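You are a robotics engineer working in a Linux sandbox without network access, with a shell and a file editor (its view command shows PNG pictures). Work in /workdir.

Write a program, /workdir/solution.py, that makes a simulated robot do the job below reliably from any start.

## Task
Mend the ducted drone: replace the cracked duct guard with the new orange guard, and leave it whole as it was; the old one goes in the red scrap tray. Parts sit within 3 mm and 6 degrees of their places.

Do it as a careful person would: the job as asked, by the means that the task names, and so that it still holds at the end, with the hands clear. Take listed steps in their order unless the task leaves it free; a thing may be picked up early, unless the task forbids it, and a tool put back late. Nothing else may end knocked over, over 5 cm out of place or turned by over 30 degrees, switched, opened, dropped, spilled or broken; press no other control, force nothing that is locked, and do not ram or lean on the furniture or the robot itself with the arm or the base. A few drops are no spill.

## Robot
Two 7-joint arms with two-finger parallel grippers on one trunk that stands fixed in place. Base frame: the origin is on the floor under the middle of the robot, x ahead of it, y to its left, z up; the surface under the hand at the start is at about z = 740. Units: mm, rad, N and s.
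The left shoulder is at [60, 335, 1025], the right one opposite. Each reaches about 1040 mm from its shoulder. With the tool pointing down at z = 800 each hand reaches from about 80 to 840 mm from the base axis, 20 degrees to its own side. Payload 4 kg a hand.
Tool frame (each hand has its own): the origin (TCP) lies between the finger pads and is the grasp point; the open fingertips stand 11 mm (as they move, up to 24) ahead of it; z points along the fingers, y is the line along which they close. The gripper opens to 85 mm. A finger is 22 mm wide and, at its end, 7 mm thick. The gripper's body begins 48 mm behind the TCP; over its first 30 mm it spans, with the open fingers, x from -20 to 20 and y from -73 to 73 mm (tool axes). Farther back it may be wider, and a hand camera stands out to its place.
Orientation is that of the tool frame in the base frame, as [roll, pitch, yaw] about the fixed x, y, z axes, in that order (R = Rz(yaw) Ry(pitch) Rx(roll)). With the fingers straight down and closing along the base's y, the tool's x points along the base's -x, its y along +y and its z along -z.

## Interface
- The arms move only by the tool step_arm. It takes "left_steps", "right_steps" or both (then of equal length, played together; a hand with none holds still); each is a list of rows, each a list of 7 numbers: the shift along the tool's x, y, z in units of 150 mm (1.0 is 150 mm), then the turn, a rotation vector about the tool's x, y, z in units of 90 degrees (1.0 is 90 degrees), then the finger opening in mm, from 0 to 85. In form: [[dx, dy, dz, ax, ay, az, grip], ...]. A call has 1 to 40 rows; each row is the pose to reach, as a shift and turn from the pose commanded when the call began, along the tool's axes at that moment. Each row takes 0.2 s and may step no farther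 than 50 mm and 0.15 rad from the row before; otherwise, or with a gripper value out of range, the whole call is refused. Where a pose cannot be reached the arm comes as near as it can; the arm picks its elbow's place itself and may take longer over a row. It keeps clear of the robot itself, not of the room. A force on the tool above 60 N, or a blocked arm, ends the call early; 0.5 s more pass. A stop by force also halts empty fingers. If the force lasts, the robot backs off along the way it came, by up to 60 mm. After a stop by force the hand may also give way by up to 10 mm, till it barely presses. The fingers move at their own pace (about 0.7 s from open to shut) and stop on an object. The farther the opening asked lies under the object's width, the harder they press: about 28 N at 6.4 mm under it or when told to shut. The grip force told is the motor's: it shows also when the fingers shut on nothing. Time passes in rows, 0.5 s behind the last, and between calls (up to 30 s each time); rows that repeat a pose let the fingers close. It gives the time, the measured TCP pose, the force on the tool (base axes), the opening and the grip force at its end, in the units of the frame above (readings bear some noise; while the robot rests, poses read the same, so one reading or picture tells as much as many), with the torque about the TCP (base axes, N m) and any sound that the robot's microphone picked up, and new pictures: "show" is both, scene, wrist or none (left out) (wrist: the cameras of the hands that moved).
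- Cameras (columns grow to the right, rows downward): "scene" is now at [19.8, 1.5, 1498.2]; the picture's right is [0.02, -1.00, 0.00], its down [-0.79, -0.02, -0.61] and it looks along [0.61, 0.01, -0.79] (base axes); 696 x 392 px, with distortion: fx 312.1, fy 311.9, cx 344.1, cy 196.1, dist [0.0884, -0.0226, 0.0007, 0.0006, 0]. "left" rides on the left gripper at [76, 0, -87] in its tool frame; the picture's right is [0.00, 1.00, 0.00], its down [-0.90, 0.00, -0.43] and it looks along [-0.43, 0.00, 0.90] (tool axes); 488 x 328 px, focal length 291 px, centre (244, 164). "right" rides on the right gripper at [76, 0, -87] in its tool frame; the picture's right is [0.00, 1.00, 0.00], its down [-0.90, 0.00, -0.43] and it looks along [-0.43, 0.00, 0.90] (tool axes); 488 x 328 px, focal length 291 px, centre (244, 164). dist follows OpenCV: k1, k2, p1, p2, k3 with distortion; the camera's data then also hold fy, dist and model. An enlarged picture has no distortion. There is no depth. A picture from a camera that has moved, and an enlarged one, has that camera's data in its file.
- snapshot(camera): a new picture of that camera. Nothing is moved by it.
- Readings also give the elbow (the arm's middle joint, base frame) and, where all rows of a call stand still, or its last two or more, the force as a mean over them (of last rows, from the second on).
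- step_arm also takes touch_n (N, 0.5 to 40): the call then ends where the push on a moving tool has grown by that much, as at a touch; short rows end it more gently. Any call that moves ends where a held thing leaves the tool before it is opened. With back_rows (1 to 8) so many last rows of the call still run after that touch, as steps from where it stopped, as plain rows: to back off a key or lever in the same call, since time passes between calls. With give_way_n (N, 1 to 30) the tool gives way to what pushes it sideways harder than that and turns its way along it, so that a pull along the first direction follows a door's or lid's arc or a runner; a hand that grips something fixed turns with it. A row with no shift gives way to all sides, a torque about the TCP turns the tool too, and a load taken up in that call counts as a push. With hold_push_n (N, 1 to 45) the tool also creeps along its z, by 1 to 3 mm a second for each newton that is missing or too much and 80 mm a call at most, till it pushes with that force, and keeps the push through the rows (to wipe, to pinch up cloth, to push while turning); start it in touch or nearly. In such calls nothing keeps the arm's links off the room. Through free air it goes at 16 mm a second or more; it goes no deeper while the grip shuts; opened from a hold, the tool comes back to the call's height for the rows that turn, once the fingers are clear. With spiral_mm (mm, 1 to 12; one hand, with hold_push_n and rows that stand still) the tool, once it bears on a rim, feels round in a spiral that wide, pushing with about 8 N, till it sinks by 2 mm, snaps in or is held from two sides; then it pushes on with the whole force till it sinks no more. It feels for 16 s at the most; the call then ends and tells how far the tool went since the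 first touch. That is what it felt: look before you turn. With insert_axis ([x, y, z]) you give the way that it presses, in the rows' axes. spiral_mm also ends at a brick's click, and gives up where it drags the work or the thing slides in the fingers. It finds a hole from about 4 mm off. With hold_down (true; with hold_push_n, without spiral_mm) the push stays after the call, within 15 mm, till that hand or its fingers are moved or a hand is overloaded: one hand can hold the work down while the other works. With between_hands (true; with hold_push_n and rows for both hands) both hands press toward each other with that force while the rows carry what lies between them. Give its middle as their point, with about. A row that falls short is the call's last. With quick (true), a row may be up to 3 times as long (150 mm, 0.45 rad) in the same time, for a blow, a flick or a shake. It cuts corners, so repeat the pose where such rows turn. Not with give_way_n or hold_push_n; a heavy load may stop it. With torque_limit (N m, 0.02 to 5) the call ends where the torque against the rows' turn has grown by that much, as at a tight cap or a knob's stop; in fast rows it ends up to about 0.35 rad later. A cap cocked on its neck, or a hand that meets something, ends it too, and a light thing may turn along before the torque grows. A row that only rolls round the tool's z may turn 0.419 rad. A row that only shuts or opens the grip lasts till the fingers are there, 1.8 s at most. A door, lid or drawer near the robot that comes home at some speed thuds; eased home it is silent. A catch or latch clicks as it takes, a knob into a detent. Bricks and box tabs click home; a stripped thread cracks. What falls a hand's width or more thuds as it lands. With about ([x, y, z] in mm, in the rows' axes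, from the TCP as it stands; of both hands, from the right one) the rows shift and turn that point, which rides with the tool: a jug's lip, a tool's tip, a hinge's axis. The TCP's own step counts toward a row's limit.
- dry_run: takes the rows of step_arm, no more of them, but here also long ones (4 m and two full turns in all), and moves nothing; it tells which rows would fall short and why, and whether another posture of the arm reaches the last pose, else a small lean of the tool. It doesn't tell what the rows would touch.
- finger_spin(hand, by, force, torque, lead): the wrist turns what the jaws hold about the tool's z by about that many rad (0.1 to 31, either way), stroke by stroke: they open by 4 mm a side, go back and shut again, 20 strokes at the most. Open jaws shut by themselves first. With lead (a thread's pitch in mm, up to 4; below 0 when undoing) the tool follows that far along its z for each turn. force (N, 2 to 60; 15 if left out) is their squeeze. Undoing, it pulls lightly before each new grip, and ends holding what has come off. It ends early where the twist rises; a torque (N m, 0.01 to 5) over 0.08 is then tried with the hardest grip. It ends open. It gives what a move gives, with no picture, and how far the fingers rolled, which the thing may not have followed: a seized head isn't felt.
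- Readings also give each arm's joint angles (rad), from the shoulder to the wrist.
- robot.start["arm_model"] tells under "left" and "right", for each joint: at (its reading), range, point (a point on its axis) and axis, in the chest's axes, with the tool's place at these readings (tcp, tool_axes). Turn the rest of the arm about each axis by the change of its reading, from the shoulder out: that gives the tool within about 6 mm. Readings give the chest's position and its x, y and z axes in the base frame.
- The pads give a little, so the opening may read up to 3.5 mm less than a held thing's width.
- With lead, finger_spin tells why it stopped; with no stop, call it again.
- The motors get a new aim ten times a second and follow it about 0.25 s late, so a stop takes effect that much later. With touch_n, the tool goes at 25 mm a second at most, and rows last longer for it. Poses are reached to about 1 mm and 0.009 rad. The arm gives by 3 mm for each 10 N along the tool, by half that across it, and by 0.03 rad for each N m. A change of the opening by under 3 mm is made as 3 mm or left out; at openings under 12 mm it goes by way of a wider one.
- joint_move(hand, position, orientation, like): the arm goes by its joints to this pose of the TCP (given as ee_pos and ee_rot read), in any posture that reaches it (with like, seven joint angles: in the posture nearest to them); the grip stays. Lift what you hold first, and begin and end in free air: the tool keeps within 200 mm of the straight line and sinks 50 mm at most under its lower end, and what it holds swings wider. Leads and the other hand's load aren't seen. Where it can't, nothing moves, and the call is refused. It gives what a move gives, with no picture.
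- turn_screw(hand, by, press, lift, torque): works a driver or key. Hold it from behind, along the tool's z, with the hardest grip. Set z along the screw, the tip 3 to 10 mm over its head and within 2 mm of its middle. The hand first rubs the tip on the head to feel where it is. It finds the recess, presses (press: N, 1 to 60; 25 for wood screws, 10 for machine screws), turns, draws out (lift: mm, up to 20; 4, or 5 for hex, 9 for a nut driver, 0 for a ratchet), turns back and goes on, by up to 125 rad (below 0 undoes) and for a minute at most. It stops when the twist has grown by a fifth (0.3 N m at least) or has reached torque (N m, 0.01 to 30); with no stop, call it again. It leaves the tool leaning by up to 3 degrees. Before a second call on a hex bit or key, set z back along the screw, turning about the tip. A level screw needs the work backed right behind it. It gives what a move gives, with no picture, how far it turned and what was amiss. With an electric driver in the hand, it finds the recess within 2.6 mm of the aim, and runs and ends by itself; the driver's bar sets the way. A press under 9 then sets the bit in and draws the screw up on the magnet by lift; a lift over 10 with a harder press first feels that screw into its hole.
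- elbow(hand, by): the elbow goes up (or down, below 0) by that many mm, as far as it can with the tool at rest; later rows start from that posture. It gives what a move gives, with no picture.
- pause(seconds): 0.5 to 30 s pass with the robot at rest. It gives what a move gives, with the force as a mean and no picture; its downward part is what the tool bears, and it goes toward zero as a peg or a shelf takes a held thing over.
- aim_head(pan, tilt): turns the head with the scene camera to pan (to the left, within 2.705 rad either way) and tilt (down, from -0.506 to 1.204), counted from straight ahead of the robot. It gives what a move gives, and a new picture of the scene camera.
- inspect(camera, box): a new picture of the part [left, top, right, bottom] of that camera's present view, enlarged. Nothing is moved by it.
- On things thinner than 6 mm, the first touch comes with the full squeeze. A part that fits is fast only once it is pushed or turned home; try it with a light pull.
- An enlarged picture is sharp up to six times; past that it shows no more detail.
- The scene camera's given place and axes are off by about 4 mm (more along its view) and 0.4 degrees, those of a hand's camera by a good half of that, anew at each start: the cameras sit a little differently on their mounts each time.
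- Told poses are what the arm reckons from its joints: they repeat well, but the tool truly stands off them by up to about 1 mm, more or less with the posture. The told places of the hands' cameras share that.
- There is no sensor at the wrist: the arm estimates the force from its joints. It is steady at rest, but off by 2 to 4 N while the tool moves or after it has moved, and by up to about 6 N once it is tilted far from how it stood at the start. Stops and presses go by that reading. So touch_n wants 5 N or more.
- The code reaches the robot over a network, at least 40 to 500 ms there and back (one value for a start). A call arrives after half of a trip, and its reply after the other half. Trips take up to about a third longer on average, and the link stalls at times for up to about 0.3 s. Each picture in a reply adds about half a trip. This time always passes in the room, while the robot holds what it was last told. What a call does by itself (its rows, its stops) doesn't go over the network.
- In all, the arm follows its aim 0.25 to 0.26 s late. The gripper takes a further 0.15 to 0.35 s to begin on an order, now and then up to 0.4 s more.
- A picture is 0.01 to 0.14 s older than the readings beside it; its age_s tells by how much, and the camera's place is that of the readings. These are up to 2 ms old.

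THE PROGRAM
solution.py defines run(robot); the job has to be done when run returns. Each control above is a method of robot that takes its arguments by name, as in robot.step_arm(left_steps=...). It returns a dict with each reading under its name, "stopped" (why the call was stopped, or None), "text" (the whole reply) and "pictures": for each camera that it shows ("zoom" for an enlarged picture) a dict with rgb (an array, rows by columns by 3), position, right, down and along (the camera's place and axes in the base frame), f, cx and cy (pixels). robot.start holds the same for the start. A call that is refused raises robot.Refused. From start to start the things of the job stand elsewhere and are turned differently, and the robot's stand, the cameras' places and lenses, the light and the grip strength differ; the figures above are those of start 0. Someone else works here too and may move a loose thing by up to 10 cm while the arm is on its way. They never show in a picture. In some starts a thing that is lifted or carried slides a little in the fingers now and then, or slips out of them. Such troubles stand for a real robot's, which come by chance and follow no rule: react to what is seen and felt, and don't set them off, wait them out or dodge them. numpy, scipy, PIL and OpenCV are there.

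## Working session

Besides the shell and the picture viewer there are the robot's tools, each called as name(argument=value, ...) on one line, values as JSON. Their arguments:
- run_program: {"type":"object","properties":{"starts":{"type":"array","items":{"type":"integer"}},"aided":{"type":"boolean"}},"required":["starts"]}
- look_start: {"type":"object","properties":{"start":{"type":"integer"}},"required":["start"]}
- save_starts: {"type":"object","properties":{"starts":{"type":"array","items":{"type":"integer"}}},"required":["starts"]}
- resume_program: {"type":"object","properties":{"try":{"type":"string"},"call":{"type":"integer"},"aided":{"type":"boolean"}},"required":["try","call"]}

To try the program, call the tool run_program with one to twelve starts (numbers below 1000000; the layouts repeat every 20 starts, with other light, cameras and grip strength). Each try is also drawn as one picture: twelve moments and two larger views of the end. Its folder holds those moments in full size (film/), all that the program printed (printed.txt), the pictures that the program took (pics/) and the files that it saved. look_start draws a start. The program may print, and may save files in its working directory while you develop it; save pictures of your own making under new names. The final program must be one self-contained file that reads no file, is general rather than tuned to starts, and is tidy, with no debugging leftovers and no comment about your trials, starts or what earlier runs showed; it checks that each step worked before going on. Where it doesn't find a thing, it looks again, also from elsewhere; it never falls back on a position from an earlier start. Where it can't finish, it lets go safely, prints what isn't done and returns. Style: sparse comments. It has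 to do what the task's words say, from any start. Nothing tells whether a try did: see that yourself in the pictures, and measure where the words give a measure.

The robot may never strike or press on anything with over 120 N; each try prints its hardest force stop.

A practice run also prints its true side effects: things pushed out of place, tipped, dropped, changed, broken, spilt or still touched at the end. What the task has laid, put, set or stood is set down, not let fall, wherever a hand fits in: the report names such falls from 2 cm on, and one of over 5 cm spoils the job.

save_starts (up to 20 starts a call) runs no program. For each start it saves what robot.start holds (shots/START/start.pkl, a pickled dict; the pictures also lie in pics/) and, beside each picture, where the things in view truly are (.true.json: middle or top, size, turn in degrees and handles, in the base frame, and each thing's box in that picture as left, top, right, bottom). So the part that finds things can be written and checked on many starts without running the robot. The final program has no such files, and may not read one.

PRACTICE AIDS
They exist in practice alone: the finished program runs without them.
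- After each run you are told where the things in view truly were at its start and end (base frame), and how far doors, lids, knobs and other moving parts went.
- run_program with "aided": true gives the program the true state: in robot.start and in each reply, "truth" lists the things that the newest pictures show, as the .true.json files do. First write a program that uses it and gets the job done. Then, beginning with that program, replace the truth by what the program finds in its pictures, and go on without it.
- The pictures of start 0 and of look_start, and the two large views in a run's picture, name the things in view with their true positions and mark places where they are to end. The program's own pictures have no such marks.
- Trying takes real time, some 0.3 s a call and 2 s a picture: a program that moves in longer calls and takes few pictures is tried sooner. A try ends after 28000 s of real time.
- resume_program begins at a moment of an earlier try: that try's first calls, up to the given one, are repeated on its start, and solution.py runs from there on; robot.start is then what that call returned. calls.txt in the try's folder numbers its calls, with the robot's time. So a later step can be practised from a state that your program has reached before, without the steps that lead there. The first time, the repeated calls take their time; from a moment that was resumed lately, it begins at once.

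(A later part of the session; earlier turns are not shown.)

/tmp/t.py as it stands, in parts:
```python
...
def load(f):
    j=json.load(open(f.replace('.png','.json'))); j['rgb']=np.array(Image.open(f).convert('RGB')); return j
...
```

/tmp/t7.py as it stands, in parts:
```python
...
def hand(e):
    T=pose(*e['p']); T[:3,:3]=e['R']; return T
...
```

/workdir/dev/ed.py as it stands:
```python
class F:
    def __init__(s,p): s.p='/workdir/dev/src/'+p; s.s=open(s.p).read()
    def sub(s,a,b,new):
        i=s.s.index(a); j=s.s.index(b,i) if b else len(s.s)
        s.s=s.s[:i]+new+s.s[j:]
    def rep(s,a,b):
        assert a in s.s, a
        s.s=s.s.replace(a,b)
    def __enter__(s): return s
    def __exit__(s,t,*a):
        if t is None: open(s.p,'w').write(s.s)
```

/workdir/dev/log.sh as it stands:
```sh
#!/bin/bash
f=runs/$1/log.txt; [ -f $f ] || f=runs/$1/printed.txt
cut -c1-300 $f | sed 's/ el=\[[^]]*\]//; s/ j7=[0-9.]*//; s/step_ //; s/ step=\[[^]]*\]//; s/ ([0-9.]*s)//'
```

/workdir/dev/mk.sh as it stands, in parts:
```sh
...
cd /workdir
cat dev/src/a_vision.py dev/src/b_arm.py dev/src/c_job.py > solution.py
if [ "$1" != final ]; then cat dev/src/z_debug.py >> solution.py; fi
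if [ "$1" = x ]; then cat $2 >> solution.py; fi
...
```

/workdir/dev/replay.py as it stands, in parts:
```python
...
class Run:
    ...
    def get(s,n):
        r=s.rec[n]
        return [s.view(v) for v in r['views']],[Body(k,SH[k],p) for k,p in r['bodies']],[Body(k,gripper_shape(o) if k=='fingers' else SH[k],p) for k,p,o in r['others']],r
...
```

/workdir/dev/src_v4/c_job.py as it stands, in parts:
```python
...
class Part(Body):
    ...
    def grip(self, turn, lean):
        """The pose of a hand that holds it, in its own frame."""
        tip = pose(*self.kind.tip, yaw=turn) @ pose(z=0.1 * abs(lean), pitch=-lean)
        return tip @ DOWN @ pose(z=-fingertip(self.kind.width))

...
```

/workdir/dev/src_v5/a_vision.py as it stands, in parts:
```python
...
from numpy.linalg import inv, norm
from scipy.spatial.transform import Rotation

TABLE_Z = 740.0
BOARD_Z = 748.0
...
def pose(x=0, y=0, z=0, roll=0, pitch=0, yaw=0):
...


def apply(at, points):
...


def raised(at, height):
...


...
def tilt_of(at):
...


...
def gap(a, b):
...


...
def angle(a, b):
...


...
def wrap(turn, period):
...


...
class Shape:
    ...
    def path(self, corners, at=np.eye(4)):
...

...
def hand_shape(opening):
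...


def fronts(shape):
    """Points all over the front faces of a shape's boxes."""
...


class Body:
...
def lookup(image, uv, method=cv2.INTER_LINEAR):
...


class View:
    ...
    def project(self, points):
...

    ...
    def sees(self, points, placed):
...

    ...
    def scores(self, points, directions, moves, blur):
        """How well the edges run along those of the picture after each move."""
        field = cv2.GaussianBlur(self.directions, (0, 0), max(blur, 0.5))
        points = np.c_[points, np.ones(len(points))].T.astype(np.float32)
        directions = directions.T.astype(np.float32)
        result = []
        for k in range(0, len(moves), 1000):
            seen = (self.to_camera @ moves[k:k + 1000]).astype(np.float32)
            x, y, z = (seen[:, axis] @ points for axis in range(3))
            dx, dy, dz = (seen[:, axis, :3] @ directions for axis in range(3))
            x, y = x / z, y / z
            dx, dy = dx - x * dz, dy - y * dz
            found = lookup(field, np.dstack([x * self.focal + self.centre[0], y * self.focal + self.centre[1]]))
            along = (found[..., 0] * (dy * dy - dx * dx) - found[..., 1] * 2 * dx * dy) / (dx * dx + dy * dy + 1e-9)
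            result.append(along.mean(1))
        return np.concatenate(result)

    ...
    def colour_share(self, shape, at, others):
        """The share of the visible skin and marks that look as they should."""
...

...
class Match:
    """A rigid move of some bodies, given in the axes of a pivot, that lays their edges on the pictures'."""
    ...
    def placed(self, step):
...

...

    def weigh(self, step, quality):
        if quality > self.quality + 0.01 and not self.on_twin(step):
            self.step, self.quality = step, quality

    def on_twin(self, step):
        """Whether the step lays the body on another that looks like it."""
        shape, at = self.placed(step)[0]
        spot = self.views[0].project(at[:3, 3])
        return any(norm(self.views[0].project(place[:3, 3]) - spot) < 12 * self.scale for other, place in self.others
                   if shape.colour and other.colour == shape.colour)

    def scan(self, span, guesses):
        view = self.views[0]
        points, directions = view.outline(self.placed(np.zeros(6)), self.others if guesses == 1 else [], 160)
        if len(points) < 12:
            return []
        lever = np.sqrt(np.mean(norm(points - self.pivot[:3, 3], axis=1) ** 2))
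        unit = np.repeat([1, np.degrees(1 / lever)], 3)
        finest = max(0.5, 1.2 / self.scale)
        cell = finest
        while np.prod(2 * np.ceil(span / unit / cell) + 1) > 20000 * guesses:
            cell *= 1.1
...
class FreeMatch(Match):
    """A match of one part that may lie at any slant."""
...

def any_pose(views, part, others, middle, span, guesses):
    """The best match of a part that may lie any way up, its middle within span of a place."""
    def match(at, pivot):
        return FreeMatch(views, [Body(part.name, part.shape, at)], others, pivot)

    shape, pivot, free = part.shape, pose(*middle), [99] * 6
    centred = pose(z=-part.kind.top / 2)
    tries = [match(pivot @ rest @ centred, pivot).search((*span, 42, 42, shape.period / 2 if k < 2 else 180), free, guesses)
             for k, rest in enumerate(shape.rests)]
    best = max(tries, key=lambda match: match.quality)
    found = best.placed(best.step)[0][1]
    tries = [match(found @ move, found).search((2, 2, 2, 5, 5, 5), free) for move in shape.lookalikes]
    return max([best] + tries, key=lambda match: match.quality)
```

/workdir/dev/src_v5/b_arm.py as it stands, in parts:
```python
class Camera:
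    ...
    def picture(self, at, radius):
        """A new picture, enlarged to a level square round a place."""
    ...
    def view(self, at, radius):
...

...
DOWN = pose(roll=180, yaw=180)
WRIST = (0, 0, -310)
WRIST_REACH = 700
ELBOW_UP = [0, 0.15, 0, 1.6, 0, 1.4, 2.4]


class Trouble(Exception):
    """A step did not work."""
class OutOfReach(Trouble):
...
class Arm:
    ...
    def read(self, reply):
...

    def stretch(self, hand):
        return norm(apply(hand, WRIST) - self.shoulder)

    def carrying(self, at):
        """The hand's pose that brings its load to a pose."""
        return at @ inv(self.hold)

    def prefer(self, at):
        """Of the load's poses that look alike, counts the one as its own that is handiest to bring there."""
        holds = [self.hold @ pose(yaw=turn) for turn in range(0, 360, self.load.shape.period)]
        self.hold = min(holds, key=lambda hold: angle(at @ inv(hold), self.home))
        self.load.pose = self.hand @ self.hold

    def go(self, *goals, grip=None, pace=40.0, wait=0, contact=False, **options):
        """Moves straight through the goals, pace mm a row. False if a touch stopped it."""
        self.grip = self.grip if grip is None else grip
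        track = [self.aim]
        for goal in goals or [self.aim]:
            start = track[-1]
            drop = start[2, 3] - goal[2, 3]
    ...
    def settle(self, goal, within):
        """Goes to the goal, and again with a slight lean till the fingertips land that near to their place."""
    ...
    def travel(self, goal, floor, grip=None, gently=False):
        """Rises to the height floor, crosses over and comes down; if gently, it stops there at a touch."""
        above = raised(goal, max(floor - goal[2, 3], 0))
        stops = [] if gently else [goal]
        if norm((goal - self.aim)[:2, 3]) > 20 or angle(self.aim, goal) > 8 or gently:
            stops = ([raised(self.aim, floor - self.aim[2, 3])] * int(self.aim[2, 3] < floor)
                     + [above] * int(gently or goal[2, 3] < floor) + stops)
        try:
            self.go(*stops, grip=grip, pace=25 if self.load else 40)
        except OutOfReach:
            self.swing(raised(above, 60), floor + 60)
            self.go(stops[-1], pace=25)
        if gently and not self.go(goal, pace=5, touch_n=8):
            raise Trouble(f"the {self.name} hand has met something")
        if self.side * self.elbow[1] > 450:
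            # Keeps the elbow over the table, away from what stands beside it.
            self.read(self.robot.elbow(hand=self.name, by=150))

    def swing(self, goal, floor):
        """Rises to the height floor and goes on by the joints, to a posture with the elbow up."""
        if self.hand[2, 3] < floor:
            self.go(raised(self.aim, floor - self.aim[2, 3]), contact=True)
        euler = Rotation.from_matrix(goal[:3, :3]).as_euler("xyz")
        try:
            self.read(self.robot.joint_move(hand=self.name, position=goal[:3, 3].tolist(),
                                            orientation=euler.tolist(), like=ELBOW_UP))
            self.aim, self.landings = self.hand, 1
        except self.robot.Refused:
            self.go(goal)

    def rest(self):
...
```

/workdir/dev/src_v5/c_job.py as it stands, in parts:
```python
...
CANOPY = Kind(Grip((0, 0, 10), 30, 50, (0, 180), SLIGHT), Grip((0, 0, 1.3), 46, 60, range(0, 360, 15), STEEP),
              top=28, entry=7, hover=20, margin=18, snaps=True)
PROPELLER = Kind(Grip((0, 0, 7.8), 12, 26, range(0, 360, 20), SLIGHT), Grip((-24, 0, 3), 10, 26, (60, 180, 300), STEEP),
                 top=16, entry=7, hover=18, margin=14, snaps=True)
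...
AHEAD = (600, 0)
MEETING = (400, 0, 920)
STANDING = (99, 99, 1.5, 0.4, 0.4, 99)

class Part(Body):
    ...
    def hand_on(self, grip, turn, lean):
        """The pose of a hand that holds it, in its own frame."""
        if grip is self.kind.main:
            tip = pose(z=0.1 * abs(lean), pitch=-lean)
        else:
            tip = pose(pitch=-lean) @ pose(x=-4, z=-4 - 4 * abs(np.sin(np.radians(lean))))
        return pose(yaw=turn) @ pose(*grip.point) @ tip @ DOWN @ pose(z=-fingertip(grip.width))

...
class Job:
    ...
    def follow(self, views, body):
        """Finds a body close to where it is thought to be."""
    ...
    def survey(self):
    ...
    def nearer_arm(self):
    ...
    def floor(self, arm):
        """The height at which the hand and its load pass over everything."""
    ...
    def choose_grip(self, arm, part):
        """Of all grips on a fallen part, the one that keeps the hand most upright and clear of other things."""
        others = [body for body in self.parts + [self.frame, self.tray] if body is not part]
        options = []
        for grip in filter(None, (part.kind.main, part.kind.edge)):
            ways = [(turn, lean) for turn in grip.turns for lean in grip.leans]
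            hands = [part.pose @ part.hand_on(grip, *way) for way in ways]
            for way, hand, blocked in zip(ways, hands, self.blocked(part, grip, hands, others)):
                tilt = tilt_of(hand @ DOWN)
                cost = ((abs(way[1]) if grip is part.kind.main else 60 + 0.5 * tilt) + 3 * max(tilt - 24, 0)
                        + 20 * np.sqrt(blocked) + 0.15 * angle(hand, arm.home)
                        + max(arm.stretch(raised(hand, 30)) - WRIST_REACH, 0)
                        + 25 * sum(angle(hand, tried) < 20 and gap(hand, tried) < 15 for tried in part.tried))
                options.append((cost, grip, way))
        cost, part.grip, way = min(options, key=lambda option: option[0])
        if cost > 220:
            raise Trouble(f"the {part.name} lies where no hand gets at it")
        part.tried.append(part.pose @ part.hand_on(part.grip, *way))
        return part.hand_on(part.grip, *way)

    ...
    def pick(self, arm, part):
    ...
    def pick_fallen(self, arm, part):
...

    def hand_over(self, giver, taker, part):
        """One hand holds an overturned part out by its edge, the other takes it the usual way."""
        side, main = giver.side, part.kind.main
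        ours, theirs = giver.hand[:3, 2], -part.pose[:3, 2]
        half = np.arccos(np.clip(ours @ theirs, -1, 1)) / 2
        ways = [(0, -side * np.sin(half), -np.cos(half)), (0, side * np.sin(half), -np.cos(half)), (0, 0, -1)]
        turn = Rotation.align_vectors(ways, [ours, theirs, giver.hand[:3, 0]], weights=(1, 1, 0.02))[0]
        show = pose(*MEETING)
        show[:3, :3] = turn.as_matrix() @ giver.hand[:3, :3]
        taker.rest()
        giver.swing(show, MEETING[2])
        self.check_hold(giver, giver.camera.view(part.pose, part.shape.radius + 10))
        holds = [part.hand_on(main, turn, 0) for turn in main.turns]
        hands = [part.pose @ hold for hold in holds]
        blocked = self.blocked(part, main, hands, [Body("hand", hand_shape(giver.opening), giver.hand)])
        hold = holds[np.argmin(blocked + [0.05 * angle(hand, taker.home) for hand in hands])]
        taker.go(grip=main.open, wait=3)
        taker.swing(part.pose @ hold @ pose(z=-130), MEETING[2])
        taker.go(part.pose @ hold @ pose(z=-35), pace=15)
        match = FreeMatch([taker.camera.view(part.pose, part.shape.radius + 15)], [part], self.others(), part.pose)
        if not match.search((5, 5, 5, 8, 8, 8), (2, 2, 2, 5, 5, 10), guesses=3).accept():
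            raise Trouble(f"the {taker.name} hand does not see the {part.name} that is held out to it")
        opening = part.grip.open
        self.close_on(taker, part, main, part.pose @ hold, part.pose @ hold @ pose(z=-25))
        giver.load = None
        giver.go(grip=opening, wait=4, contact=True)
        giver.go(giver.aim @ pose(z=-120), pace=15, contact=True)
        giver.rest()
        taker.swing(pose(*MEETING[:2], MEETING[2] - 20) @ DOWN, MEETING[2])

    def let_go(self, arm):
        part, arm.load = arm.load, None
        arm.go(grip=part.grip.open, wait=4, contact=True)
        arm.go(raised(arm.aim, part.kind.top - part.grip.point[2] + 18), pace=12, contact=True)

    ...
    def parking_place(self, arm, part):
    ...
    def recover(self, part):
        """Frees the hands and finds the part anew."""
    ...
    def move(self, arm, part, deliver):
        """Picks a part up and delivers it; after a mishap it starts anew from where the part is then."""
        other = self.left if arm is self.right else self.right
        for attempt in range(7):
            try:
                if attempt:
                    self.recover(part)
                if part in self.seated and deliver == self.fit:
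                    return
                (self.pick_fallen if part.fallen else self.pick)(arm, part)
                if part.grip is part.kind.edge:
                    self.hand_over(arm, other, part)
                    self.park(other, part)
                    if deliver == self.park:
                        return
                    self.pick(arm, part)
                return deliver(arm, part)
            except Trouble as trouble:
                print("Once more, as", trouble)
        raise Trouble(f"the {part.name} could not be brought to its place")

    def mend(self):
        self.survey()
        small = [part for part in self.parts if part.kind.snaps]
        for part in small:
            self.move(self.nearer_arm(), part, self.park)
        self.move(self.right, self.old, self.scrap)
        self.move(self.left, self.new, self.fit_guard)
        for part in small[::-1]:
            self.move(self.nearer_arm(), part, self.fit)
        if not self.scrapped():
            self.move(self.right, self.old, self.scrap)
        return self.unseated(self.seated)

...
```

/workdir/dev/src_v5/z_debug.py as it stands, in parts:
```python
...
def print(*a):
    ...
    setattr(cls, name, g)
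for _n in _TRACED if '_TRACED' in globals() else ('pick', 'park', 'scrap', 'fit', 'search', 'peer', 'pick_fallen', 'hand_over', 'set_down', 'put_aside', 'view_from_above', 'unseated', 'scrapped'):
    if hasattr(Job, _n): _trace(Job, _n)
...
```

```bash
cd /workdir && sed -n 179,184p runs/022_start43/calls.txt | cut -c1-200; cat > solution.py <<'E'
import cv2, numpy as np
def run(robot):
    ims=[]
    def shot():
        o=robot.inspect(camera='left',box=[170,90,318,190]); ims.append(o['pictures']['zoom']['rgb'][:,:,::-1])
        print([(x['centre'],x['yaw'],x['tilt']) for x in o['truth'] if 'white' in x['name']])
    shot()
    for g in (16,12,9,5,0):
        o=robot.step_arm(left_steps=[[0,0,0,0,0,0,g]]*4); print(g,o['left_opening'],o['left_gripper_force'],o['left_wrist_force']); shot()
    cv2.imwrite('seq.png',np.vstack([np.hstack(ims[:3]),np.hstack(ims[3:])]))
E
```

```text
179 378.9 s step_arm
180 381.3 s step_arm
181 382.1 s step_arm
182 384.5 s step_arm
183 384.7 s snapshot
184 384.9 s snapshot
```

resume_program(try="022_start43", call=181, aided=true)

```text
start 43: the program ran to its end; ended at 388 s after 11 calls; force stops 0; side effects: none; picture: runs/023_start43/film.png
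truly, at the start (base frame, mm): orange guard middle [465.0, 342.0, 760.0], turned -153.0 degrees; green propeller middle [615.0, 38.0, 803.0], turned -90.0 degrees; white propeller middle [615.0, 128.0, 803.0], turned -90.0 degrees; green propeller middle [525.0, 128.0, 803.0], turned -90.0 degrees; white propeller middle [525.0, 38.0, 803.0], turned -90.0 degrees; blue camera canopy middle [570.0, 90.0, 815.0], turned -90.0 degrees; cracked duct guard middle [570.0, 90.0, 793.0], turned -90.0 degrees; red scrap tray top [575.0, -160.0, 752.0], turned -90.0 degrees; red scrap tray middle [575.0, -160.0, 759.0], turned -90.0 degrees; ducted drone middle [570.0, 90.0, 778.0], turned -90.0 degrees; beige repair board middle [605.0, 90.0, 744.0], turned -90.0 degrees
truly, at the end (base frame, mm): orange guard middle [570.0, 91.0, 793.0], turned 180.0 degrees; green propeller middle [376.0, -38.0, 748.0], turned -89.0 degrees; white propeller middle [398.0, 75.0, 746.0], turned 62.0 degrees; green propeller middle [360.0, 191.0, 748.0], turned 151.0 degrees; white propeller middle [375.0, 40.0, 748.0], turned -92.0 degrees; blue camera canopy middle [376.0, 118.0, 754.0], turned -89.0 degrees; cracked duct guard middle [577.0, -159.0, 764.0], turned -90.0 degrees; red scrap tray top [575.0, -160.0, 752.0], turned -90.0 degrees; ducted drone middle [570.0, 91.0, 778.0], turned -90.0 degrees; beige repair board middle [605.0, 90.0, 744.0], turned -90.0 degrees; red scrap tray middle [575.0, -160.0, 759.0], turned -90.0 degrees
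[([390.0, 71.0, 746.0], 75.0, 143), ([375.0, 40.0, 748.0], -91.0, 0)]
16 16.6 0.0 [0.6, 0.1, 1.3]
[([392.0, 73.0, 746.0], 72.0, 142), ([375.0, 40.0, 748.0], -91.0, 0)]
12 12.2 0.0 [0.6, -0.1, 1.2]
[([393.0, 74.0, 746.0], 71.0, 141), ([375.0, 40.0, 748.0], -91.0, 0)]
9 8.6 0.1 [0.6, 0.0, 1.3]
[([394.0, 75.0, 746.0], 70.0, 141), ([375.0, 40.0, 748.0], -91.0, 0)]
5 4.0 0.1 [0.8, -0.1, 1.5]
[([398.0, 75.0, 746.0], 62.0, 137), ([375.0, 40.0, 748.0], -92.0, 0)]
0 0.0 29.4 [0.9, 0.0, 1.5]
[([398.0, 75.0, 746.0], 62.0, 137), ([375.0, 40.0, 748.0], -92.0, 0)]
```

```bash
cd /workdir && python - <<'E'
import sys; sys.path.insert(0,'dev')
from ed import F
with F('b_arm.py') as f:
    f.rep('''WRIST_REACH = 700
ELBOW_UP = [0, 0.15, 0, 1.6, 0, 1.4, 2.4]
''','''UPPER_ARM, FOREARM, WRIST_REACH = 421, 314, 700
''')
    f.sub('    def stretch(self, hand):','    def carrying(','''    def stretch(self, hand):
        return norm(apply(hand, WRIST) - self.shoulder)

    def posture(self, hand):
        """The joint angles, in rad, that reach a pose with the elbow at its highest."""
        mirror = np.diag([1, self.side, 1])
        x, y, z = mirror @ (apply(hand, WRIST) - self.shoulder)
        bend = np.arccos(np.clip((x * x + y * y + z * z - UPPER_ARM ** 2 - FOREARM ** 2) / (2 * UPPER_ARM * FOREARM), -1, 1))
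        slant = np.arctan2(np.hypot(x, y), z) - np.arctan2(FOREARM * np.sin(bend), UPPER_ARM + FOREARM * np.cos(bend))
        forearm = Rotation.from_euler("ZY", (np.arctan2(y, x), slant + bend))
        wrist = (forearm.inv() * Rotation.from_matrix(mirror @ hand[:3, :3] @ mirror)).as_euler("ZYZ")
        return [-np.arctan2(y, x), slant, 0, bend, wrist[0], wrist[1], wrap(wrist[2] + np.pi - 0.1, 2 * np.pi) + 0.1]

    def strain(self, hand):
        """How far a pose is from those that the arm reaches at ease, roughly in mm."""
        joints = self.posture(hand)
        return max(self.stretch(hand) - WRIST_REACH, 0) + 300 * (max(joints[3] - 2.35, 0) + max(joints[5] - 1.85, 0))

''')
    f.rep('''        try:
            self.go(*stops, grip=grip, pace=25 if self.load else 40)
        except OutOfReach:
''','''        try:
            if self.aim[:3, 2] @ goal[:3, 2] < 0.85 or angle(self.aim, goal) > 100:
                raise OutOfReach("rows would swing the elbow out")
            self.go(*stops, grip=grip, pace=25 if self.load else 40)
        except OutOfReach:
''')
    f.rep("self.go(stops[-1], pace=25)","self.go(stops[-1], grip=grip, pace=25)")
    f.rep("like=ELBOW_UP))","like=list(map(float, self.posture(goal)))))")
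E
cat > /tmp/ik.py <<'E'
exec(open('/workdir/dev/src/a_vision.py').read()); exec(open('/workdir/dev/src/b_arm.py').read())
import pickle
s=pickle.load(open('/workdir/shots/0/start.pkl','rb'))
class R: start=s
def fk(n,q):
    m=s['arm_model'][n]; T=np.eye(4)
    for a,p,ax,qq in zip(m['at'],m['point'],m['axis'],q):
        M=np.eye(4); M[:3,:3]=Rotation.from_rotvec(np.array(ax)*(qq-a)).as_matrix(); T=T@pose(*p)@M@pose(*(-np.array(p)))
    H=pose(*m['tcp']); H[:3,:3]=np.array(m['tool_axes']).T
    return pose(z=1024.8)@T@H
for n in ('left','right'):
    a=Arm(R,n)
    tests=[('home',a.home)]
    for az in (-105,-90,-75,-60):
        for y in (-100,30,150):
            tests.append((f'rel az{az} y{y}',pose(420,y*a.side,790,yaw=(az+180)*a.side)@pose(pitch=75)@DOWN))
    for t,h in tests[:13 if n=='left' else 3]:
        q=a.posture(h); F=fk(n,q); print(n,t,np.round(q,2),round(gap(F,h),1),round(angle(F,h),1),round(a.strain(h)), np.round(h[:3,2],2), np.round(h[:3,0],2))
E
python /tmp/ik.py
```

```text
left home [-0.13  0.14  0.    1.87  0.    1.14  2.75] 6.2 0.0 0 [-0.  0. -1.] [-0.87 -0.5   0.  ]
left rel az-105 y-100 [ 0.32  1.2   0.    1.72 -1.57  1.3   2.91] 5.5 0.0 0 [-0.25 -0.93 -0.26] [-0.07 -0.25  0.97]
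left rel az-105 y30 [ 0.04  1.19  0.    1.8  -1.31  1.35  2.99] 5.6 0.0 0 [-0.25 -0.93 -0.26] [-0.07 -0.25  0.97]
left rel az-105 y150 [-0.23  1.2   0.    1.76 -1.04  1.4   2.98] 5.6 0.0 0 [-0.25 -0.93 -0.26] [-0.07 -0.25  0.97]
left rel az-90 y-100 [ 0.36  1.18  0.    1.97 -1.93  1.31  3.16] 5.3 0.0 0 [-0.   -0.97 -0.26] [-0.   -0.26  0.97]
left rel az-90 y30 [ 0.02  1.19  0.    2.05 -1.61  1.31  3.24] 5.5 0.0 0 [-0.   -0.97 -0.26] [-0.   -0.26  0.97]
left rel az-90 y150 [-0.31  1.18  0.    2.   -1.27  1.3   3.18] 5.5 0.0 0 [-0.   -0.97 -0.26] [-0.   -0.26  0.97]
left rel az-75 y-100 [ 0.48  1.21  0.    2.18 -2.34  1.48 -2.96] 5.2 0.0 0 [ 0.25 -0.93 -0.26] [ 0.07 -0.25  0.97]
left rel az-75 y30 [ 0.06  1.24  0.    2.28 -1.96  1.44 -2.78] 5.4 0.0 0 [ 0.25 -0.93 -0.26] [ 0.07 -0.25  0.97]
left rel az-75 y150 [-0.35  1.22  0.    2.23 -1.56  1.29 -2.83] 5.5 0.0 0 [ 0.25 -0.93 -0.26] [ 0.07 -0.25  0.97]
left rel az-60 y-100 [ 0.7   1.25  0.    2.3  -2.8   1.7  -3.  ] 5.0 0.0 0 [ 0.48 -0.84 -0.26] [ 0.13 -0.22  0.97]
left rel az-60 y30 [ 0.21  1.35  0.    2.46 -2.32  1.78 -2.65] 5.3 0.0 33 [ 0.48 -0.84 -0.26] [ 0.13 -0.22  0.97]
left rel az-60 y150 [-0.34  1.34  0.    2.44 -1.87  1.47 -2.51] 5.5 0.0 27 [ 0.48 -0.84 -0.26] [ 0.13 -0.22  0.97]
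right home [-0.13  0.14  0.    1.87 -0.    1.14  2.75] 6.3 0.0 0 [ 0.  0. -1.] [-0.87  0.5   0.  ]
right rel az-105 y-100 [ 0.32  1.2   0.    1.72 -1.57  1.3   2.91] 5.5 0.0 0 [-0.25  0.93 -0.26] [-0.07  0.25  0.97]
right rel az-105 y30 [ 0.04  1.19  0.    1.8  -1.31  1.35  2.99] 5.6 0.0 0 [-0.25  0.93 -0.26] [-0.07  0.25  0.97]
```

```bash
cd /workdir && cat > /tmp/col.py <<'E'
exec(open('/workdir/dev/replay.py').read())
for d in sorted(glob.glob('/workdir/runs/02[012]_*'))+sorted(glob.glob('/workdir/runs/015_*')):
    try: R=Run(os.path.basename(d))
    except Exception as e: continue
    out=[]
    ns=[n for n,r in R.rec.items() if r['bodies'][0][0]=='white propeller' and r['q']>.6]
    for n in ns[1::7]:
        try: views,b,o,r=R.get(n)
        except Exception: continue
        M=Match(views,b,o,r['pivot']); sh,at=M.placed(r['step'])[0]; v=views[0]
        P=apply(at,sh.skin); P=P[v.sees(P,M.others+[(sh,at)])]
        if len(P)<5: continue
        c=lookup(v.rgb,v.project(P)[None])[0]; out.append(np.median(c/c.sum(1,keepdims=True),0))
    n=[n for n,r in R.rec.items() if r['bodies'][0][0]=='orange guard' and r['q']>.4 and r['views'][0][0]['position'][2]<1200]
    bc=''
    if n:
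        try:
            views,b,o,r=R.get(n[0]); v=views[0]; c=v.rgb.reshape(-1,3)[::7]; c=c/(c.sum(1,keepdims=True)+1); c=c[(c[:,0]<.46)&(c[:,2]<.305)&(c[:,0]>.35)]; bc=np.round(np.median(c,0),3)
        except Exception: pass
    if out: out=np.array(out); print(os.path.basename(d), np.round(out[np.argmax(out[:,0]-out[:,2])],3), bc)
E
python /tmp/col.py 2>&1 | tail -40
```

```text
020_start40 [0.353 0.335 0.312] 
020_start42 [0.356 0.336 0.309] 
020_start43 [0.356 0.336 0.308] 
020_start45 [0.345 0.333 0.321] 
020_start46 [0.357 0.334 0.309] 
020_start51 [0.34  0.334 0.325] [0.376 0.339 0.283]
020_start55 [0.369 0.335 0.293] 
020_start57 [0.348 0.329 0.323] [0.373 0.336 0.289]
021_start15 [0.366 0.331 0.301] [0.38  0.333 0.284]
021_start17 [0.349 0.329 0.322] [0.37  0.335 0.292]
021_start18 [0.36  0.336 0.304] [0.382 0.346 0.268]
021_start19 [0.389 0.333 0.277] [0.386 0.346 0.264]
021_start20 [0.341 0.34  0.319] [0.39  0.343 0.263]
021_start21 [0.351 0.334 0.313] [0.38  0.34  0.277]
021_start22 [0.368 0.328 0.304] [0.383 0.336 0.277]
021_start23 [0.359 0.334 0.307] [0.379 0.341 0.277]
021_start30 [0.355 0.333 0.312] [0.385 0.337 0.274]
021_start36 [0.368 0.328 0.303] [0.39  0.327 0.27 ]
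021_start4 [0.357 0.339 0.302] [0.392 0.334 0.265]
021_start5 [0.351 0.335 0.314] [0.367 0.343 0.288]
022_start40 [0.354 0.335 0.311] [0.368 0.344 0.285]
022_start42 [0.356 0.336 0.308] 
022_start43 [0.358 0.336 0.306] [0.38  0.337 0.277]
022_start45 [0.345 0.333 0.321] 
```

```bash
cd /workdir && python - <<'E'
import sys; sys.path.insert(0,'dev')
from ed import F
with F('a_vision.py') as f:
    f.rep('from scipy.spatial.transform','from scipy.spatial import cKDTree\nfrom scipy.spatial.transform')
    f.rep('''            along = (found[..., 0] * (dy * dy - dx * dx) - found[..., 1] * 2 * dx * dy) / (dx * dx + dy * dy + 1e-9)
            result.append(along.mean(1))
''','''            cos, sin = np.array([dy * dy - dx * dx, -2 * dx * dy]) / (dx * dx + dy * dy + 1e-9)
            # Edges that all run one way fit any straight line, so they count for less.
            variety = 1 - 0.7 * (cos.mean(1) ** 2 + sin.mean(1) ** 2)
            result.append((found[..., 0] * cos + found[..., 1] * sin).mean(1) * variety)
''')
    f.sub('    def weigh(self, step, quality):\n        """A pose counts','def any_pose','''    def weigh(self, step, quality):
        """A pose counts for less where its colours are off or where it is mostly hidden."""
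        (shape, at), = placed = self.placed(step)
        if quality > self.quality:
            share = np.mean([view.colour_share(shape, at, self.others) for view in self.views])
            points, _ = self.views[0].outline(placed, [], 200)
            in_sight = np.mean([view.sees(points, self.others).mean() for view in self.views])
            super().weigh(step, quality * (0.4 + 0.6 * share) * min(in_sight / 0.7, 1))


class RestingMatch(FreeMatch):
    """A free match in which the part lies on the table or on another thing."""

    def weigh(self, step, quality):
        points, *props = (apply(at, shape.creases[:, :3]) for shape, at in self.placed(step) + self.others)
        lowest = points[:, 2].min()
        if TABLE_Z - 12 < lowest and (lowest < BOARD_Z + 14 or cKDTree(np.vstack(props)).query(points)[0].min() < 10):
            super().weigh(step, quality)


''')
    f.rep("return FreeMatch(views, [Body(part.name","return RestingMatch(views, [Body(part.name")
with F('b_arm.py') as f:
    f.rep("like=list(map(float, self.posture(goal)))))","like=self.posture(goal).tolist()))")
    f.rep('''        return [-np.arctan2(y, x), slant, 0, bend, wrist[0], wrist[1], wrap(wrist[2] + np.pi - 0.1, 2 * np.pi) + 0.1]
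''','''        return np.clip([-np.arctan2(y, x), slant, 0, bend, *wrist[:2], wrap(wrist[2] + 3, 2 * np.pi) + np.pi - 3], -3, 3)
''')
with F('c_job.py') as f:
    f.rep("MEETING = (400, 0, 920)\n","")
    f.rep("+ max(arm.stretch(raised(hand, 30)) - WRIST_REACH, 0)\n","+ max(arm.strain(hand), arm.strain(raised(hand, 80)))\n")
    f.sub('    def hand_over(','    def let_go(','''    def turn_up(self, arm, part):
        """Lays an overturned part down as nearly upright as the hand allows, so that it settles on its foot."""
        spot, outline = self.parking_place(arm, part)[:3, 3], fronts(hand_shape(part.grip.open))
        options = []
        for tilt, roll in itertools.product(range(0, 79, 3), range(0, 360, 15)):
            hand = pose(yaw=75 * arm.side, pitch=tilt) @ DOWN @ pose(yaw=roll)
            at = hand @ arm.hold
            foot = (*at[:2, 3], apply(at, part.shape.creases[:, :3])[:, 2].min())
            hand = pose(*(spot - foot)) @ hand
            if apply(hand, outline)[:, 2].min() > TABLE_Z + 6 + 0.12 * tilt:
                options.append((max(tilt_of(at), 15) + 0.2 * tilt + arm.strain(hand), hand))
        hand = min(options, key=lambda option: option[0])[1]
        arm.travel(raised(hand, 15), 880)
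        arm.go(raised(hand, -3), pace=2, touch_n=6, contact=True)
        arm.load = None
        arm.go(grip=part.grip.open + 10, wait=4, contact=True)
        arm.go(arm.aim @ pose(z=-60), pace=10, contact=True)
        arm.rest()

''')
    f.sub('        other = self.left if arm is self.right','    def mend(','''        for attempt in range(9):
            try:
                if attempt:
                    self.recover(part)
                if part in self.seated and deliver == self.fit:
                    return
                (self.pick_fallen if part.fallen else self.pick)(arm, part)
                if part.grip is part.kind.main:
                    return deliver(arm, part)
                self.turn_up(arm, part)
            except Trouble as trouble:
                print("Once more, as", trouble)
        raise Trouble(f"the {part.name} could not be brought to its place")

''')
    f.rep("tip = pose(pitch=-lean) @ pose(x=-4, z=-4 - 4 * abs(np.sin(np.radians(lean))))","tip = pose(pitch=-lean) @ pose(x=-4, z=-4 - 4 * abs(np.sin(np.radians(lean))), yaw=180)")
with F('z_debug.py') as f:
    f.rep("'hand_over'","'turn_up'")
E
cat > dev/x_flip.py <<'E'

# ---- experiment: overturn a prop in a clear place, look at what an edge grip does
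def _tumble(s, arm, part, rng, tilt=None):
    x, y = s.frame.pose[:2, 3]
    hand = pose(x - 230, y, 800 + 14 * (part.kind is CANOPY), yaw=75 * arm.side) @ pose(pitch=tilt or 100) @ DOWN @ pose(yaw=rng.choice([0, 30, -30, 180]))
    hand = raised(hand, 70)
    arm.swing(raised(hand, 60), 930); arm.go(hand, contact=True)
    arm.load = None; arm.go(grip=70, wait=3, contact=True); arm.go(raised(arm.aim, 60), contact=True); arm.rest()
    part.pose = pose(x - 230, y, 745)
def _truth(s, arm, part):
    o = s.robot.snapshot(camera=arm.name)
    return [(x['centre'], x['yaw'], x['tilt']) for x in o.get('truth') or [] if 'centre' in x and x['centre'][2] < 900 and part.name.split()[-1] in x['name'] and part.name.split()[0] in x['name'] and abs(x['centre'][2] - 803) > 0.5]
def _mend(s):
    s.survey(); arm = s.nearer_arm(); rng = np.random.default_rng(int(s.robot.start['pictures']['scene']['f'] * 1000))
    part = [p for p in s.parts if p.kind is PROPELLER][rng.integers(4)]
    s.pick(arm, part); _tumble(s, arm, part, rng)
    for k in range(4):
        try:
            s.recover(part); hand = s.choose_grip(arm, part)
            if part.grip is part.kind.main:
                s.pick_fallen(arm, part); _tumble(s, arm, part, rng); continue
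            arm.travel(part.pose @ hand @ pose(z=-45), s.floor(arm) + 15, part.grip.open, gently=True)
            s.follow([arm.camera.view(part.pose, part.shape.radius + 15)], part)
            arm.settle(part.pose @ hand @ pose(z=-35), .9); arm.go(part.pose @ hand, pace=4, touch_n=8); arm.settle(part.pose @ hand, .6)
            ims = []
            for g in (26, 13, 9, 5, 0, -1):
                if g < 0: arm.go(raised(arm.aim, 40), pace=5, contact=True)
                else: arm.go(grip=g, wait=3, contact=True)
                ims.append(arm.camera.picture(arm.hand @ pose(z=20), 35)['rgb'][:, :, ::-1]); print('GRIP', g, arm.opening, arm.force, _truth(s, arm, part))
            cv2.imwrite(f'seq{k}.png', np.hstack(ims))
            arm.go(raised(arm.aim, -35), pace=5, touch_n=6, contact=True)
            arm.go(grip=30, wait=3, contact=True)
        except Trouble as e: print('Once more, as', e)
    return []
Job.mend = _mend
E
dev/mk.sh x dev/x_flip.py
```

```text
1476 solution.py
```

run_program(starts=[40,43], aided=true)

```text
start 40: the program ran to its end; ended at 55 s after 33 calls; force stops 0; side effects: d prop3 is still touched; picture: runs/024_start40/film.png
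truly, at the start (base frame, mm): orange guard middle [664.0, 227.0, 760.0], turned -121.0 degrees; green propeller middle [615.0, -62.0, 803.0], turned -90.0 degrees; white propeller middle [615.0, 28.0, 803.0], turned -90.0 degrees; green propeller middle [525.0, 28.0, 803.0], turned -90.0 degrees; white propeller middle [525.0, -62.0, 803.0], turned -90.0 degrees; blue camera canopy middle [570.0, -10.0, 815.0], turned -90.0 degrees; cracked duct guard middle [570.0, -10.0, 793.0], turned -90.0 degrees; red scrap tray top [575.0, -260.0, 752.0], turned -90.0 degrees; red scrap tray middle [575.0, -260.0, 759.0], turned -90.0 degrees; ducted drone middle [570.0, -10.0, 778.0], turned -90.0 degrees; beige repair board middle [605.0, -10.0, 744.0], turned -90.0 degrees
truly, at the end (base frame, mm): orange guard middle [664.0, 227.0, 760.0], turned -121.0 degrees; green propeller middle [615.0, -62.0, 803.0], turned -90.0 degrees; white propeller middle [615.0, 28.0, 803.0], turned -90.0 degrees; green propeller middle [525.0, 28.0, 803.0], turned -90.0 degrees; white propeller middle [330.0, 31.0, 930.0], turned -160.0 degrees; blue camera canopy middle [570.0, -10.0, 815.0], turned -90.0 degrees; cracked duct guard middle [570.0, -10.0, 793.0], turned -90.0 degrees; ducted drone middle [570.0, -10.0, 778.0], turned -90.0 degrees; beige repair board middle [605.0, -10.0, 744.0], turned -90.0 degrees; green swab tube middle [425.0, 705.0, 780.0], turned -90.0 degrees; red scrap tray middle [575.0, -260.0, 759.0], turned -90.0 degrees; blue spray bottle middle [425.0, 770.0, 787.0], turned -90.0 degrees
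Not done, as the right arm was stopped: stopped in row 16 (right hand): the arm was blocke
The right hand is not clear, as the right arm was stopped: stopped in row 6 (right hand):

start 43: the program ran to its end; ended at 383 s after 173 calls; force stops 0; side effects: none; picture: runs/024_start43/film.png
truly, at the start (base frame, mm): orange guard middle [465.0, 342.0, 760.0], turned -153.0 degrees; green propeller middle [615.0, 38.0, 803.0], turned -90.0 degrees; white propeller middle [615.0, 128.0, 803.0], turned -90.0 degrees; green propeller middle [525.0, 128.0, 803.0], turned -90.0 degrees; white propeller middle [525.0, 38.0, 803.0], turned -90.0 degrees; blue camera canopy middle [570.0, 90.0, 815.0], turned -90.0 degrees; cracked duct guard middle [570.0, 90.0, 793.0], turned -90.0 degrees; red scrap tray top [575.0, -160.0, 752.0], turned -90.0 degrees; red scrap tray middle [575.0, -160.0, 759.0], turned -90.0 degrees; ducted drone middle [570.0, 90.0, 778.0], turned -90.0 degrees; beige repair board middle [605.0, 90.0, 744.0], turned -90.0 degrees
truly, at the end (base frame, mm): orange guard middle [466.0, 343.0, 760.0], turned -153.0 degrees; green propeller middle [615.0, 38.0, 803.0], turned -90.0 degrees; white propeller middle [615.0, 128.0, 803.0], turned -90.0 degrees; green propeller middle [525.0, 128.0, 803.0], turned -90.0 degrees; white propeller middle [435.0, 80.0, 748.0], turned -90.0 degrees; blue camera canopy middle [570.0, 90.0, 815.0], turned -90.0 degrees; cracked duct guard middle [570.0, 90.0, 793.0], turned -90.0 degrees; red scrap tray top [575.0, -160.0, 752.0], turned -90.0 degrees; red scrap tray middle [575.0, -160.0, 759.0], turned -90.0 degrees; ducted drone middle [570.0, 90.0, 778.0], turned -90.0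 degrees; beige repair board middle [605.0, 90.0, 744.0], turned -90.0 degrees
```

```bash
cd /workdir && dev/log.sh 024_start40 | grep -v "^   m" | tail -12 | cut -c1-260; dev/log.sh 024_start43 | grep -v "^   m" | grep -E "==|GRIP|grip |Once|joint" | cut -c1-200
```

```text
#23 t=38.3 r rows=1 p=[525.4, -54.2, 827.1] F=[-0.4, -0.3, -0.3] op=26.0 gf=0.0 
#24 t=39.1 r rows=1 p=[524.5, -55.5, 827.2] F=[-0.1, -0.2, -0.3] op=26.0 gf=0.1 
#25 t=39.8 r rows=1 p=[524.6, -54.6, 827.1] F=[-0.2, -0.6, -0.3] op=26.0 gf=0.1 
#26 t=42.2 r rows=6 p=[524.6, -54.8, 827.2] F=[-0.2, -1.2, 0.0] op=12.1 gf=27.8 
#27 t=45.2 r rows=12 p=[524.9, -54.5, 835.0] F=[-0.7, -1.0, -1.8] op=12.1 gf=27.7  heard: pop
#28 t=46.5 r rows=4 p=[524.7, -54.9, 848.8] F=[-0.3, -1.2, -1.5] op=12.1 gf=27.9 
#29 t=47.7 r rows=3 p=[524.4, -54.7, 930.5] F=[-2.8, -0.5, -2.0] op=12.1 gf=27.9 
#30 t=52.0 r rows=16 p=[349.1, -8.3, 931.2] F=[-2.9, 1.5, -2.9] op=12.1 gf=28.2 stopped in row 16 (right hand): the arm was blocked; the commanded pose is now the measured one
Not done, as the right arm was stopped: stopped in row 16 (right hand): the arm was blocked; the commanded pose is now the measured one. Still to do: put the cracked guard in the scrap tray; put the orange guard on; put the white propeller on.
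#31 t=52.8 joint l rows=0 p=[400.1, 379.9, 999.8] F=[1.3, 0.9, 1.1] op=50.5 gf=0.1 
#32 t=55.3 r rows=12 p=[343.6, 9.7, 933.8] F=[-2.6, -2.0, -2.1] op=12.1 gf=28.0 stopped in row 6 (right hand): the arm was blocked (upper arm on something outside); the commanded pose is now the measured one
The right hand is not clear, as the right arm was stopped: stopped in row 6 (right hand): the arm was blocked (upper arm on something outside); the commanded pose is now the measured one.
#1 t=4.2 joint l rows=0 p=[399.6, 379.9, 1000.0] F=[0.1, -1.7, -0.7] op=85.3 gf=0.0 
#4 t=8.8 joint r rows=0 p=[400.1, -380.0, 1000.4] F=[0.6, -0.3, 0.6] op=85.3 gf=0.1 
== search drone
== search scrap tray
== search orange guard
== view_from_above left drone 
== pick left white propeller
#34 t=68.9 joint l rows=0 p=[399.7, 379.9, 1000.1] F=[0.0, -0.7, -0.7] op=69.8 gf=0.0 
== recover white propeller [([615.0, 128.0, 803.0], [795.0, 811.0], -90.0, 0), ([424.0, 51.0, 746.0], [716.0, 777.0], 168.0, 137), ([615.0, 128.0, 803.0], [795.0, 811.0], -90.0, 0), ([424.0, 51.0, 746
== search white propeller
== peer white propeller 
   grip edge [434.54, 53.64, 783.24, -125.53, 18.68] part [427.8, 46.12, 752.91, 53.1, 137.41]
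#44 t=124.8 joint l rows=0 p=[428.1, 40.9, 943.5] F=[-0.5, 0.1, -1.4] op=85.3 gf=0.1-1.93 
GRIP 26 26.3 [-0.8 -0.1  1.8] [([424.0, 51.0, 746.0], 168.0, 137)]
GRIP 13 13.3 [-1.5  0.3  1.6] [([424.0, 51.0, 746.0], 168.0, 137)]
GRIP 9 8.6 [-1.4  0.4  1.6] [([419.0, 51.0, 747.0], 154.0, 148)]
GRIP 5 6.5 [-1.4  3.3  4.4] [([415.0, 46.0, 753.0], 144.0, 137)]
GRIP 0 6.1 [-1.5  3.   4.8] [([415.0, 45.0, 753.0], 145.0, 137)]
GRIP -1 0.7 [-0.4  0.5 -2.5] [([423.0, 34.0, 791.0], 169.0, 113)]
== recover white propeller [([615.0, 128.0, 803.0], [795.0, 811.0], -90.0, 0), ([430.0, 42.0, 748.0], [740.0, 756.0], -162.0, 180), ([615.0, 128.0, 803.0], [795.0, 811.0], -90.0, 0), ([430.0, 42.0, 74
== search white propeller
== peer white propeller 
#77 t=170.7 joint l rows=0 p=[405.0, 51.5, 1047.7] F=[0.1, -0.6, 0.3] op=42.1 gf=0.2 
   grip edge [417.45, 38.66, 772.26, 17.98, 0.77] part [436.64, 45.0, 755.3, -42.02, 179.23]
GRIP 26 25.9 [-0.3 -0.1  2.9] [([430.0, 42.0, 748.0], -162.0, 180)]
GRIP 13 13.0 [-0.3  0.   2.9] [([430.0, 42.0, 748.0], -162.0, 180)]
GRIP 9 9.7 [-0.3  0.   2.9] [([431.0, 42.0, 748.0], -166.0, 168)]
GRIP 5 4.0 [-0.4  0.1  2.9] [([432.0, 44.0, 746.0], -151.0, 148)]
GRIP 0 1.1 [-1.5 -1.6  4.4] [([431.0, 44.0, 750.0], -151.0, 134)]
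GRIP -1 0.4 [ 0.  -1.3 -1.8] [([431.0, 48.0, 790.0], -159.0, 111)]
== recover white propeller [([615.0, 128.0, 803.0], [795.0, 811.0], -90.0, 0), ([434.0, 58.0, 752.0], [728.0, 776.0], -115.0, 151), ([615.0, 128.0, 803.0], [795.0, 811.0], -90.0, 0), ([434.0, 58.0, 75
== search white propeller
== peer white propeller 
   grip edge [424.44, 52.17, 781.36, 70.73, 12.91] part [435.86, 67.66, 755.84, 7.89, 151.44]
GRIP 26 25.6 [-1.6  0.6  2.2] [([434.0, 58.0, 752.0], -115.0, 151)]
GRIP 13 13.0 [-1.6  0.4  2.3] [([434.0, 58.0, 752.0], -115.0, 151)]
GRIP 9 8.6 [-1.6  0.4  2.3] [([434.0, 60.0, 748.0], -116.0, 180)]
GRIP 5 5.8 [-1.7  0.4  2.3] [([434.0, 60.0, 748.0], -116.0, 180)]
GRIP 0 0.0 [-1.7  0.4  2.3] [([434.0, 60.0, 748.0], -116.0, 180)]
GRIP -1 0.0 [ 0.   0.7 -2.6] [([434.0, 60.0, 748.0], -116.0, 180)]
== recover white propeller [([615.0, 128.0, 803.0], [795.0, 811.0], -90.0, 0), ([434.0, 60.0, 748.0], [740.0, 756.0], -116.0, 180), ([615.0, 128.0, 803.0], [795.0, 811.0], -90.0, 0), ([434.0, 60.0, 74
== search white propeller
== peer white propeller 
   grip edge [423.9, 41.74, 771.61, 63.62, 23.96] part [436.35, 66.69, 755.99, 3.56, 179.86]
GRIP 26 25.9 [-0.4 -0.6  2.6] [([434.0, 60.0, 748.0], -116.0, 180)]
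GRIP 13 13.3 [-0.4 -0.6  2.7] [([434.0, 60.0, 748.0], -116.0, 180)]
Once more, as the left arm was stopped: stopped in row 3 (left hand): the held thing left the tool; the commanded pose is now the measured one
#171 t=381.7 joint l rows=0 p=[400.5, 379.7, 1000.3] F=[1.2, -1.5, 0.4] op=8.3 gf=0.2 
#172 t=382.6 joint r rows=0 p=[400.0, -379.9, 999.7] F=[-0.4, -0.1, 1.0] op=50.4 gf=0.1 
```

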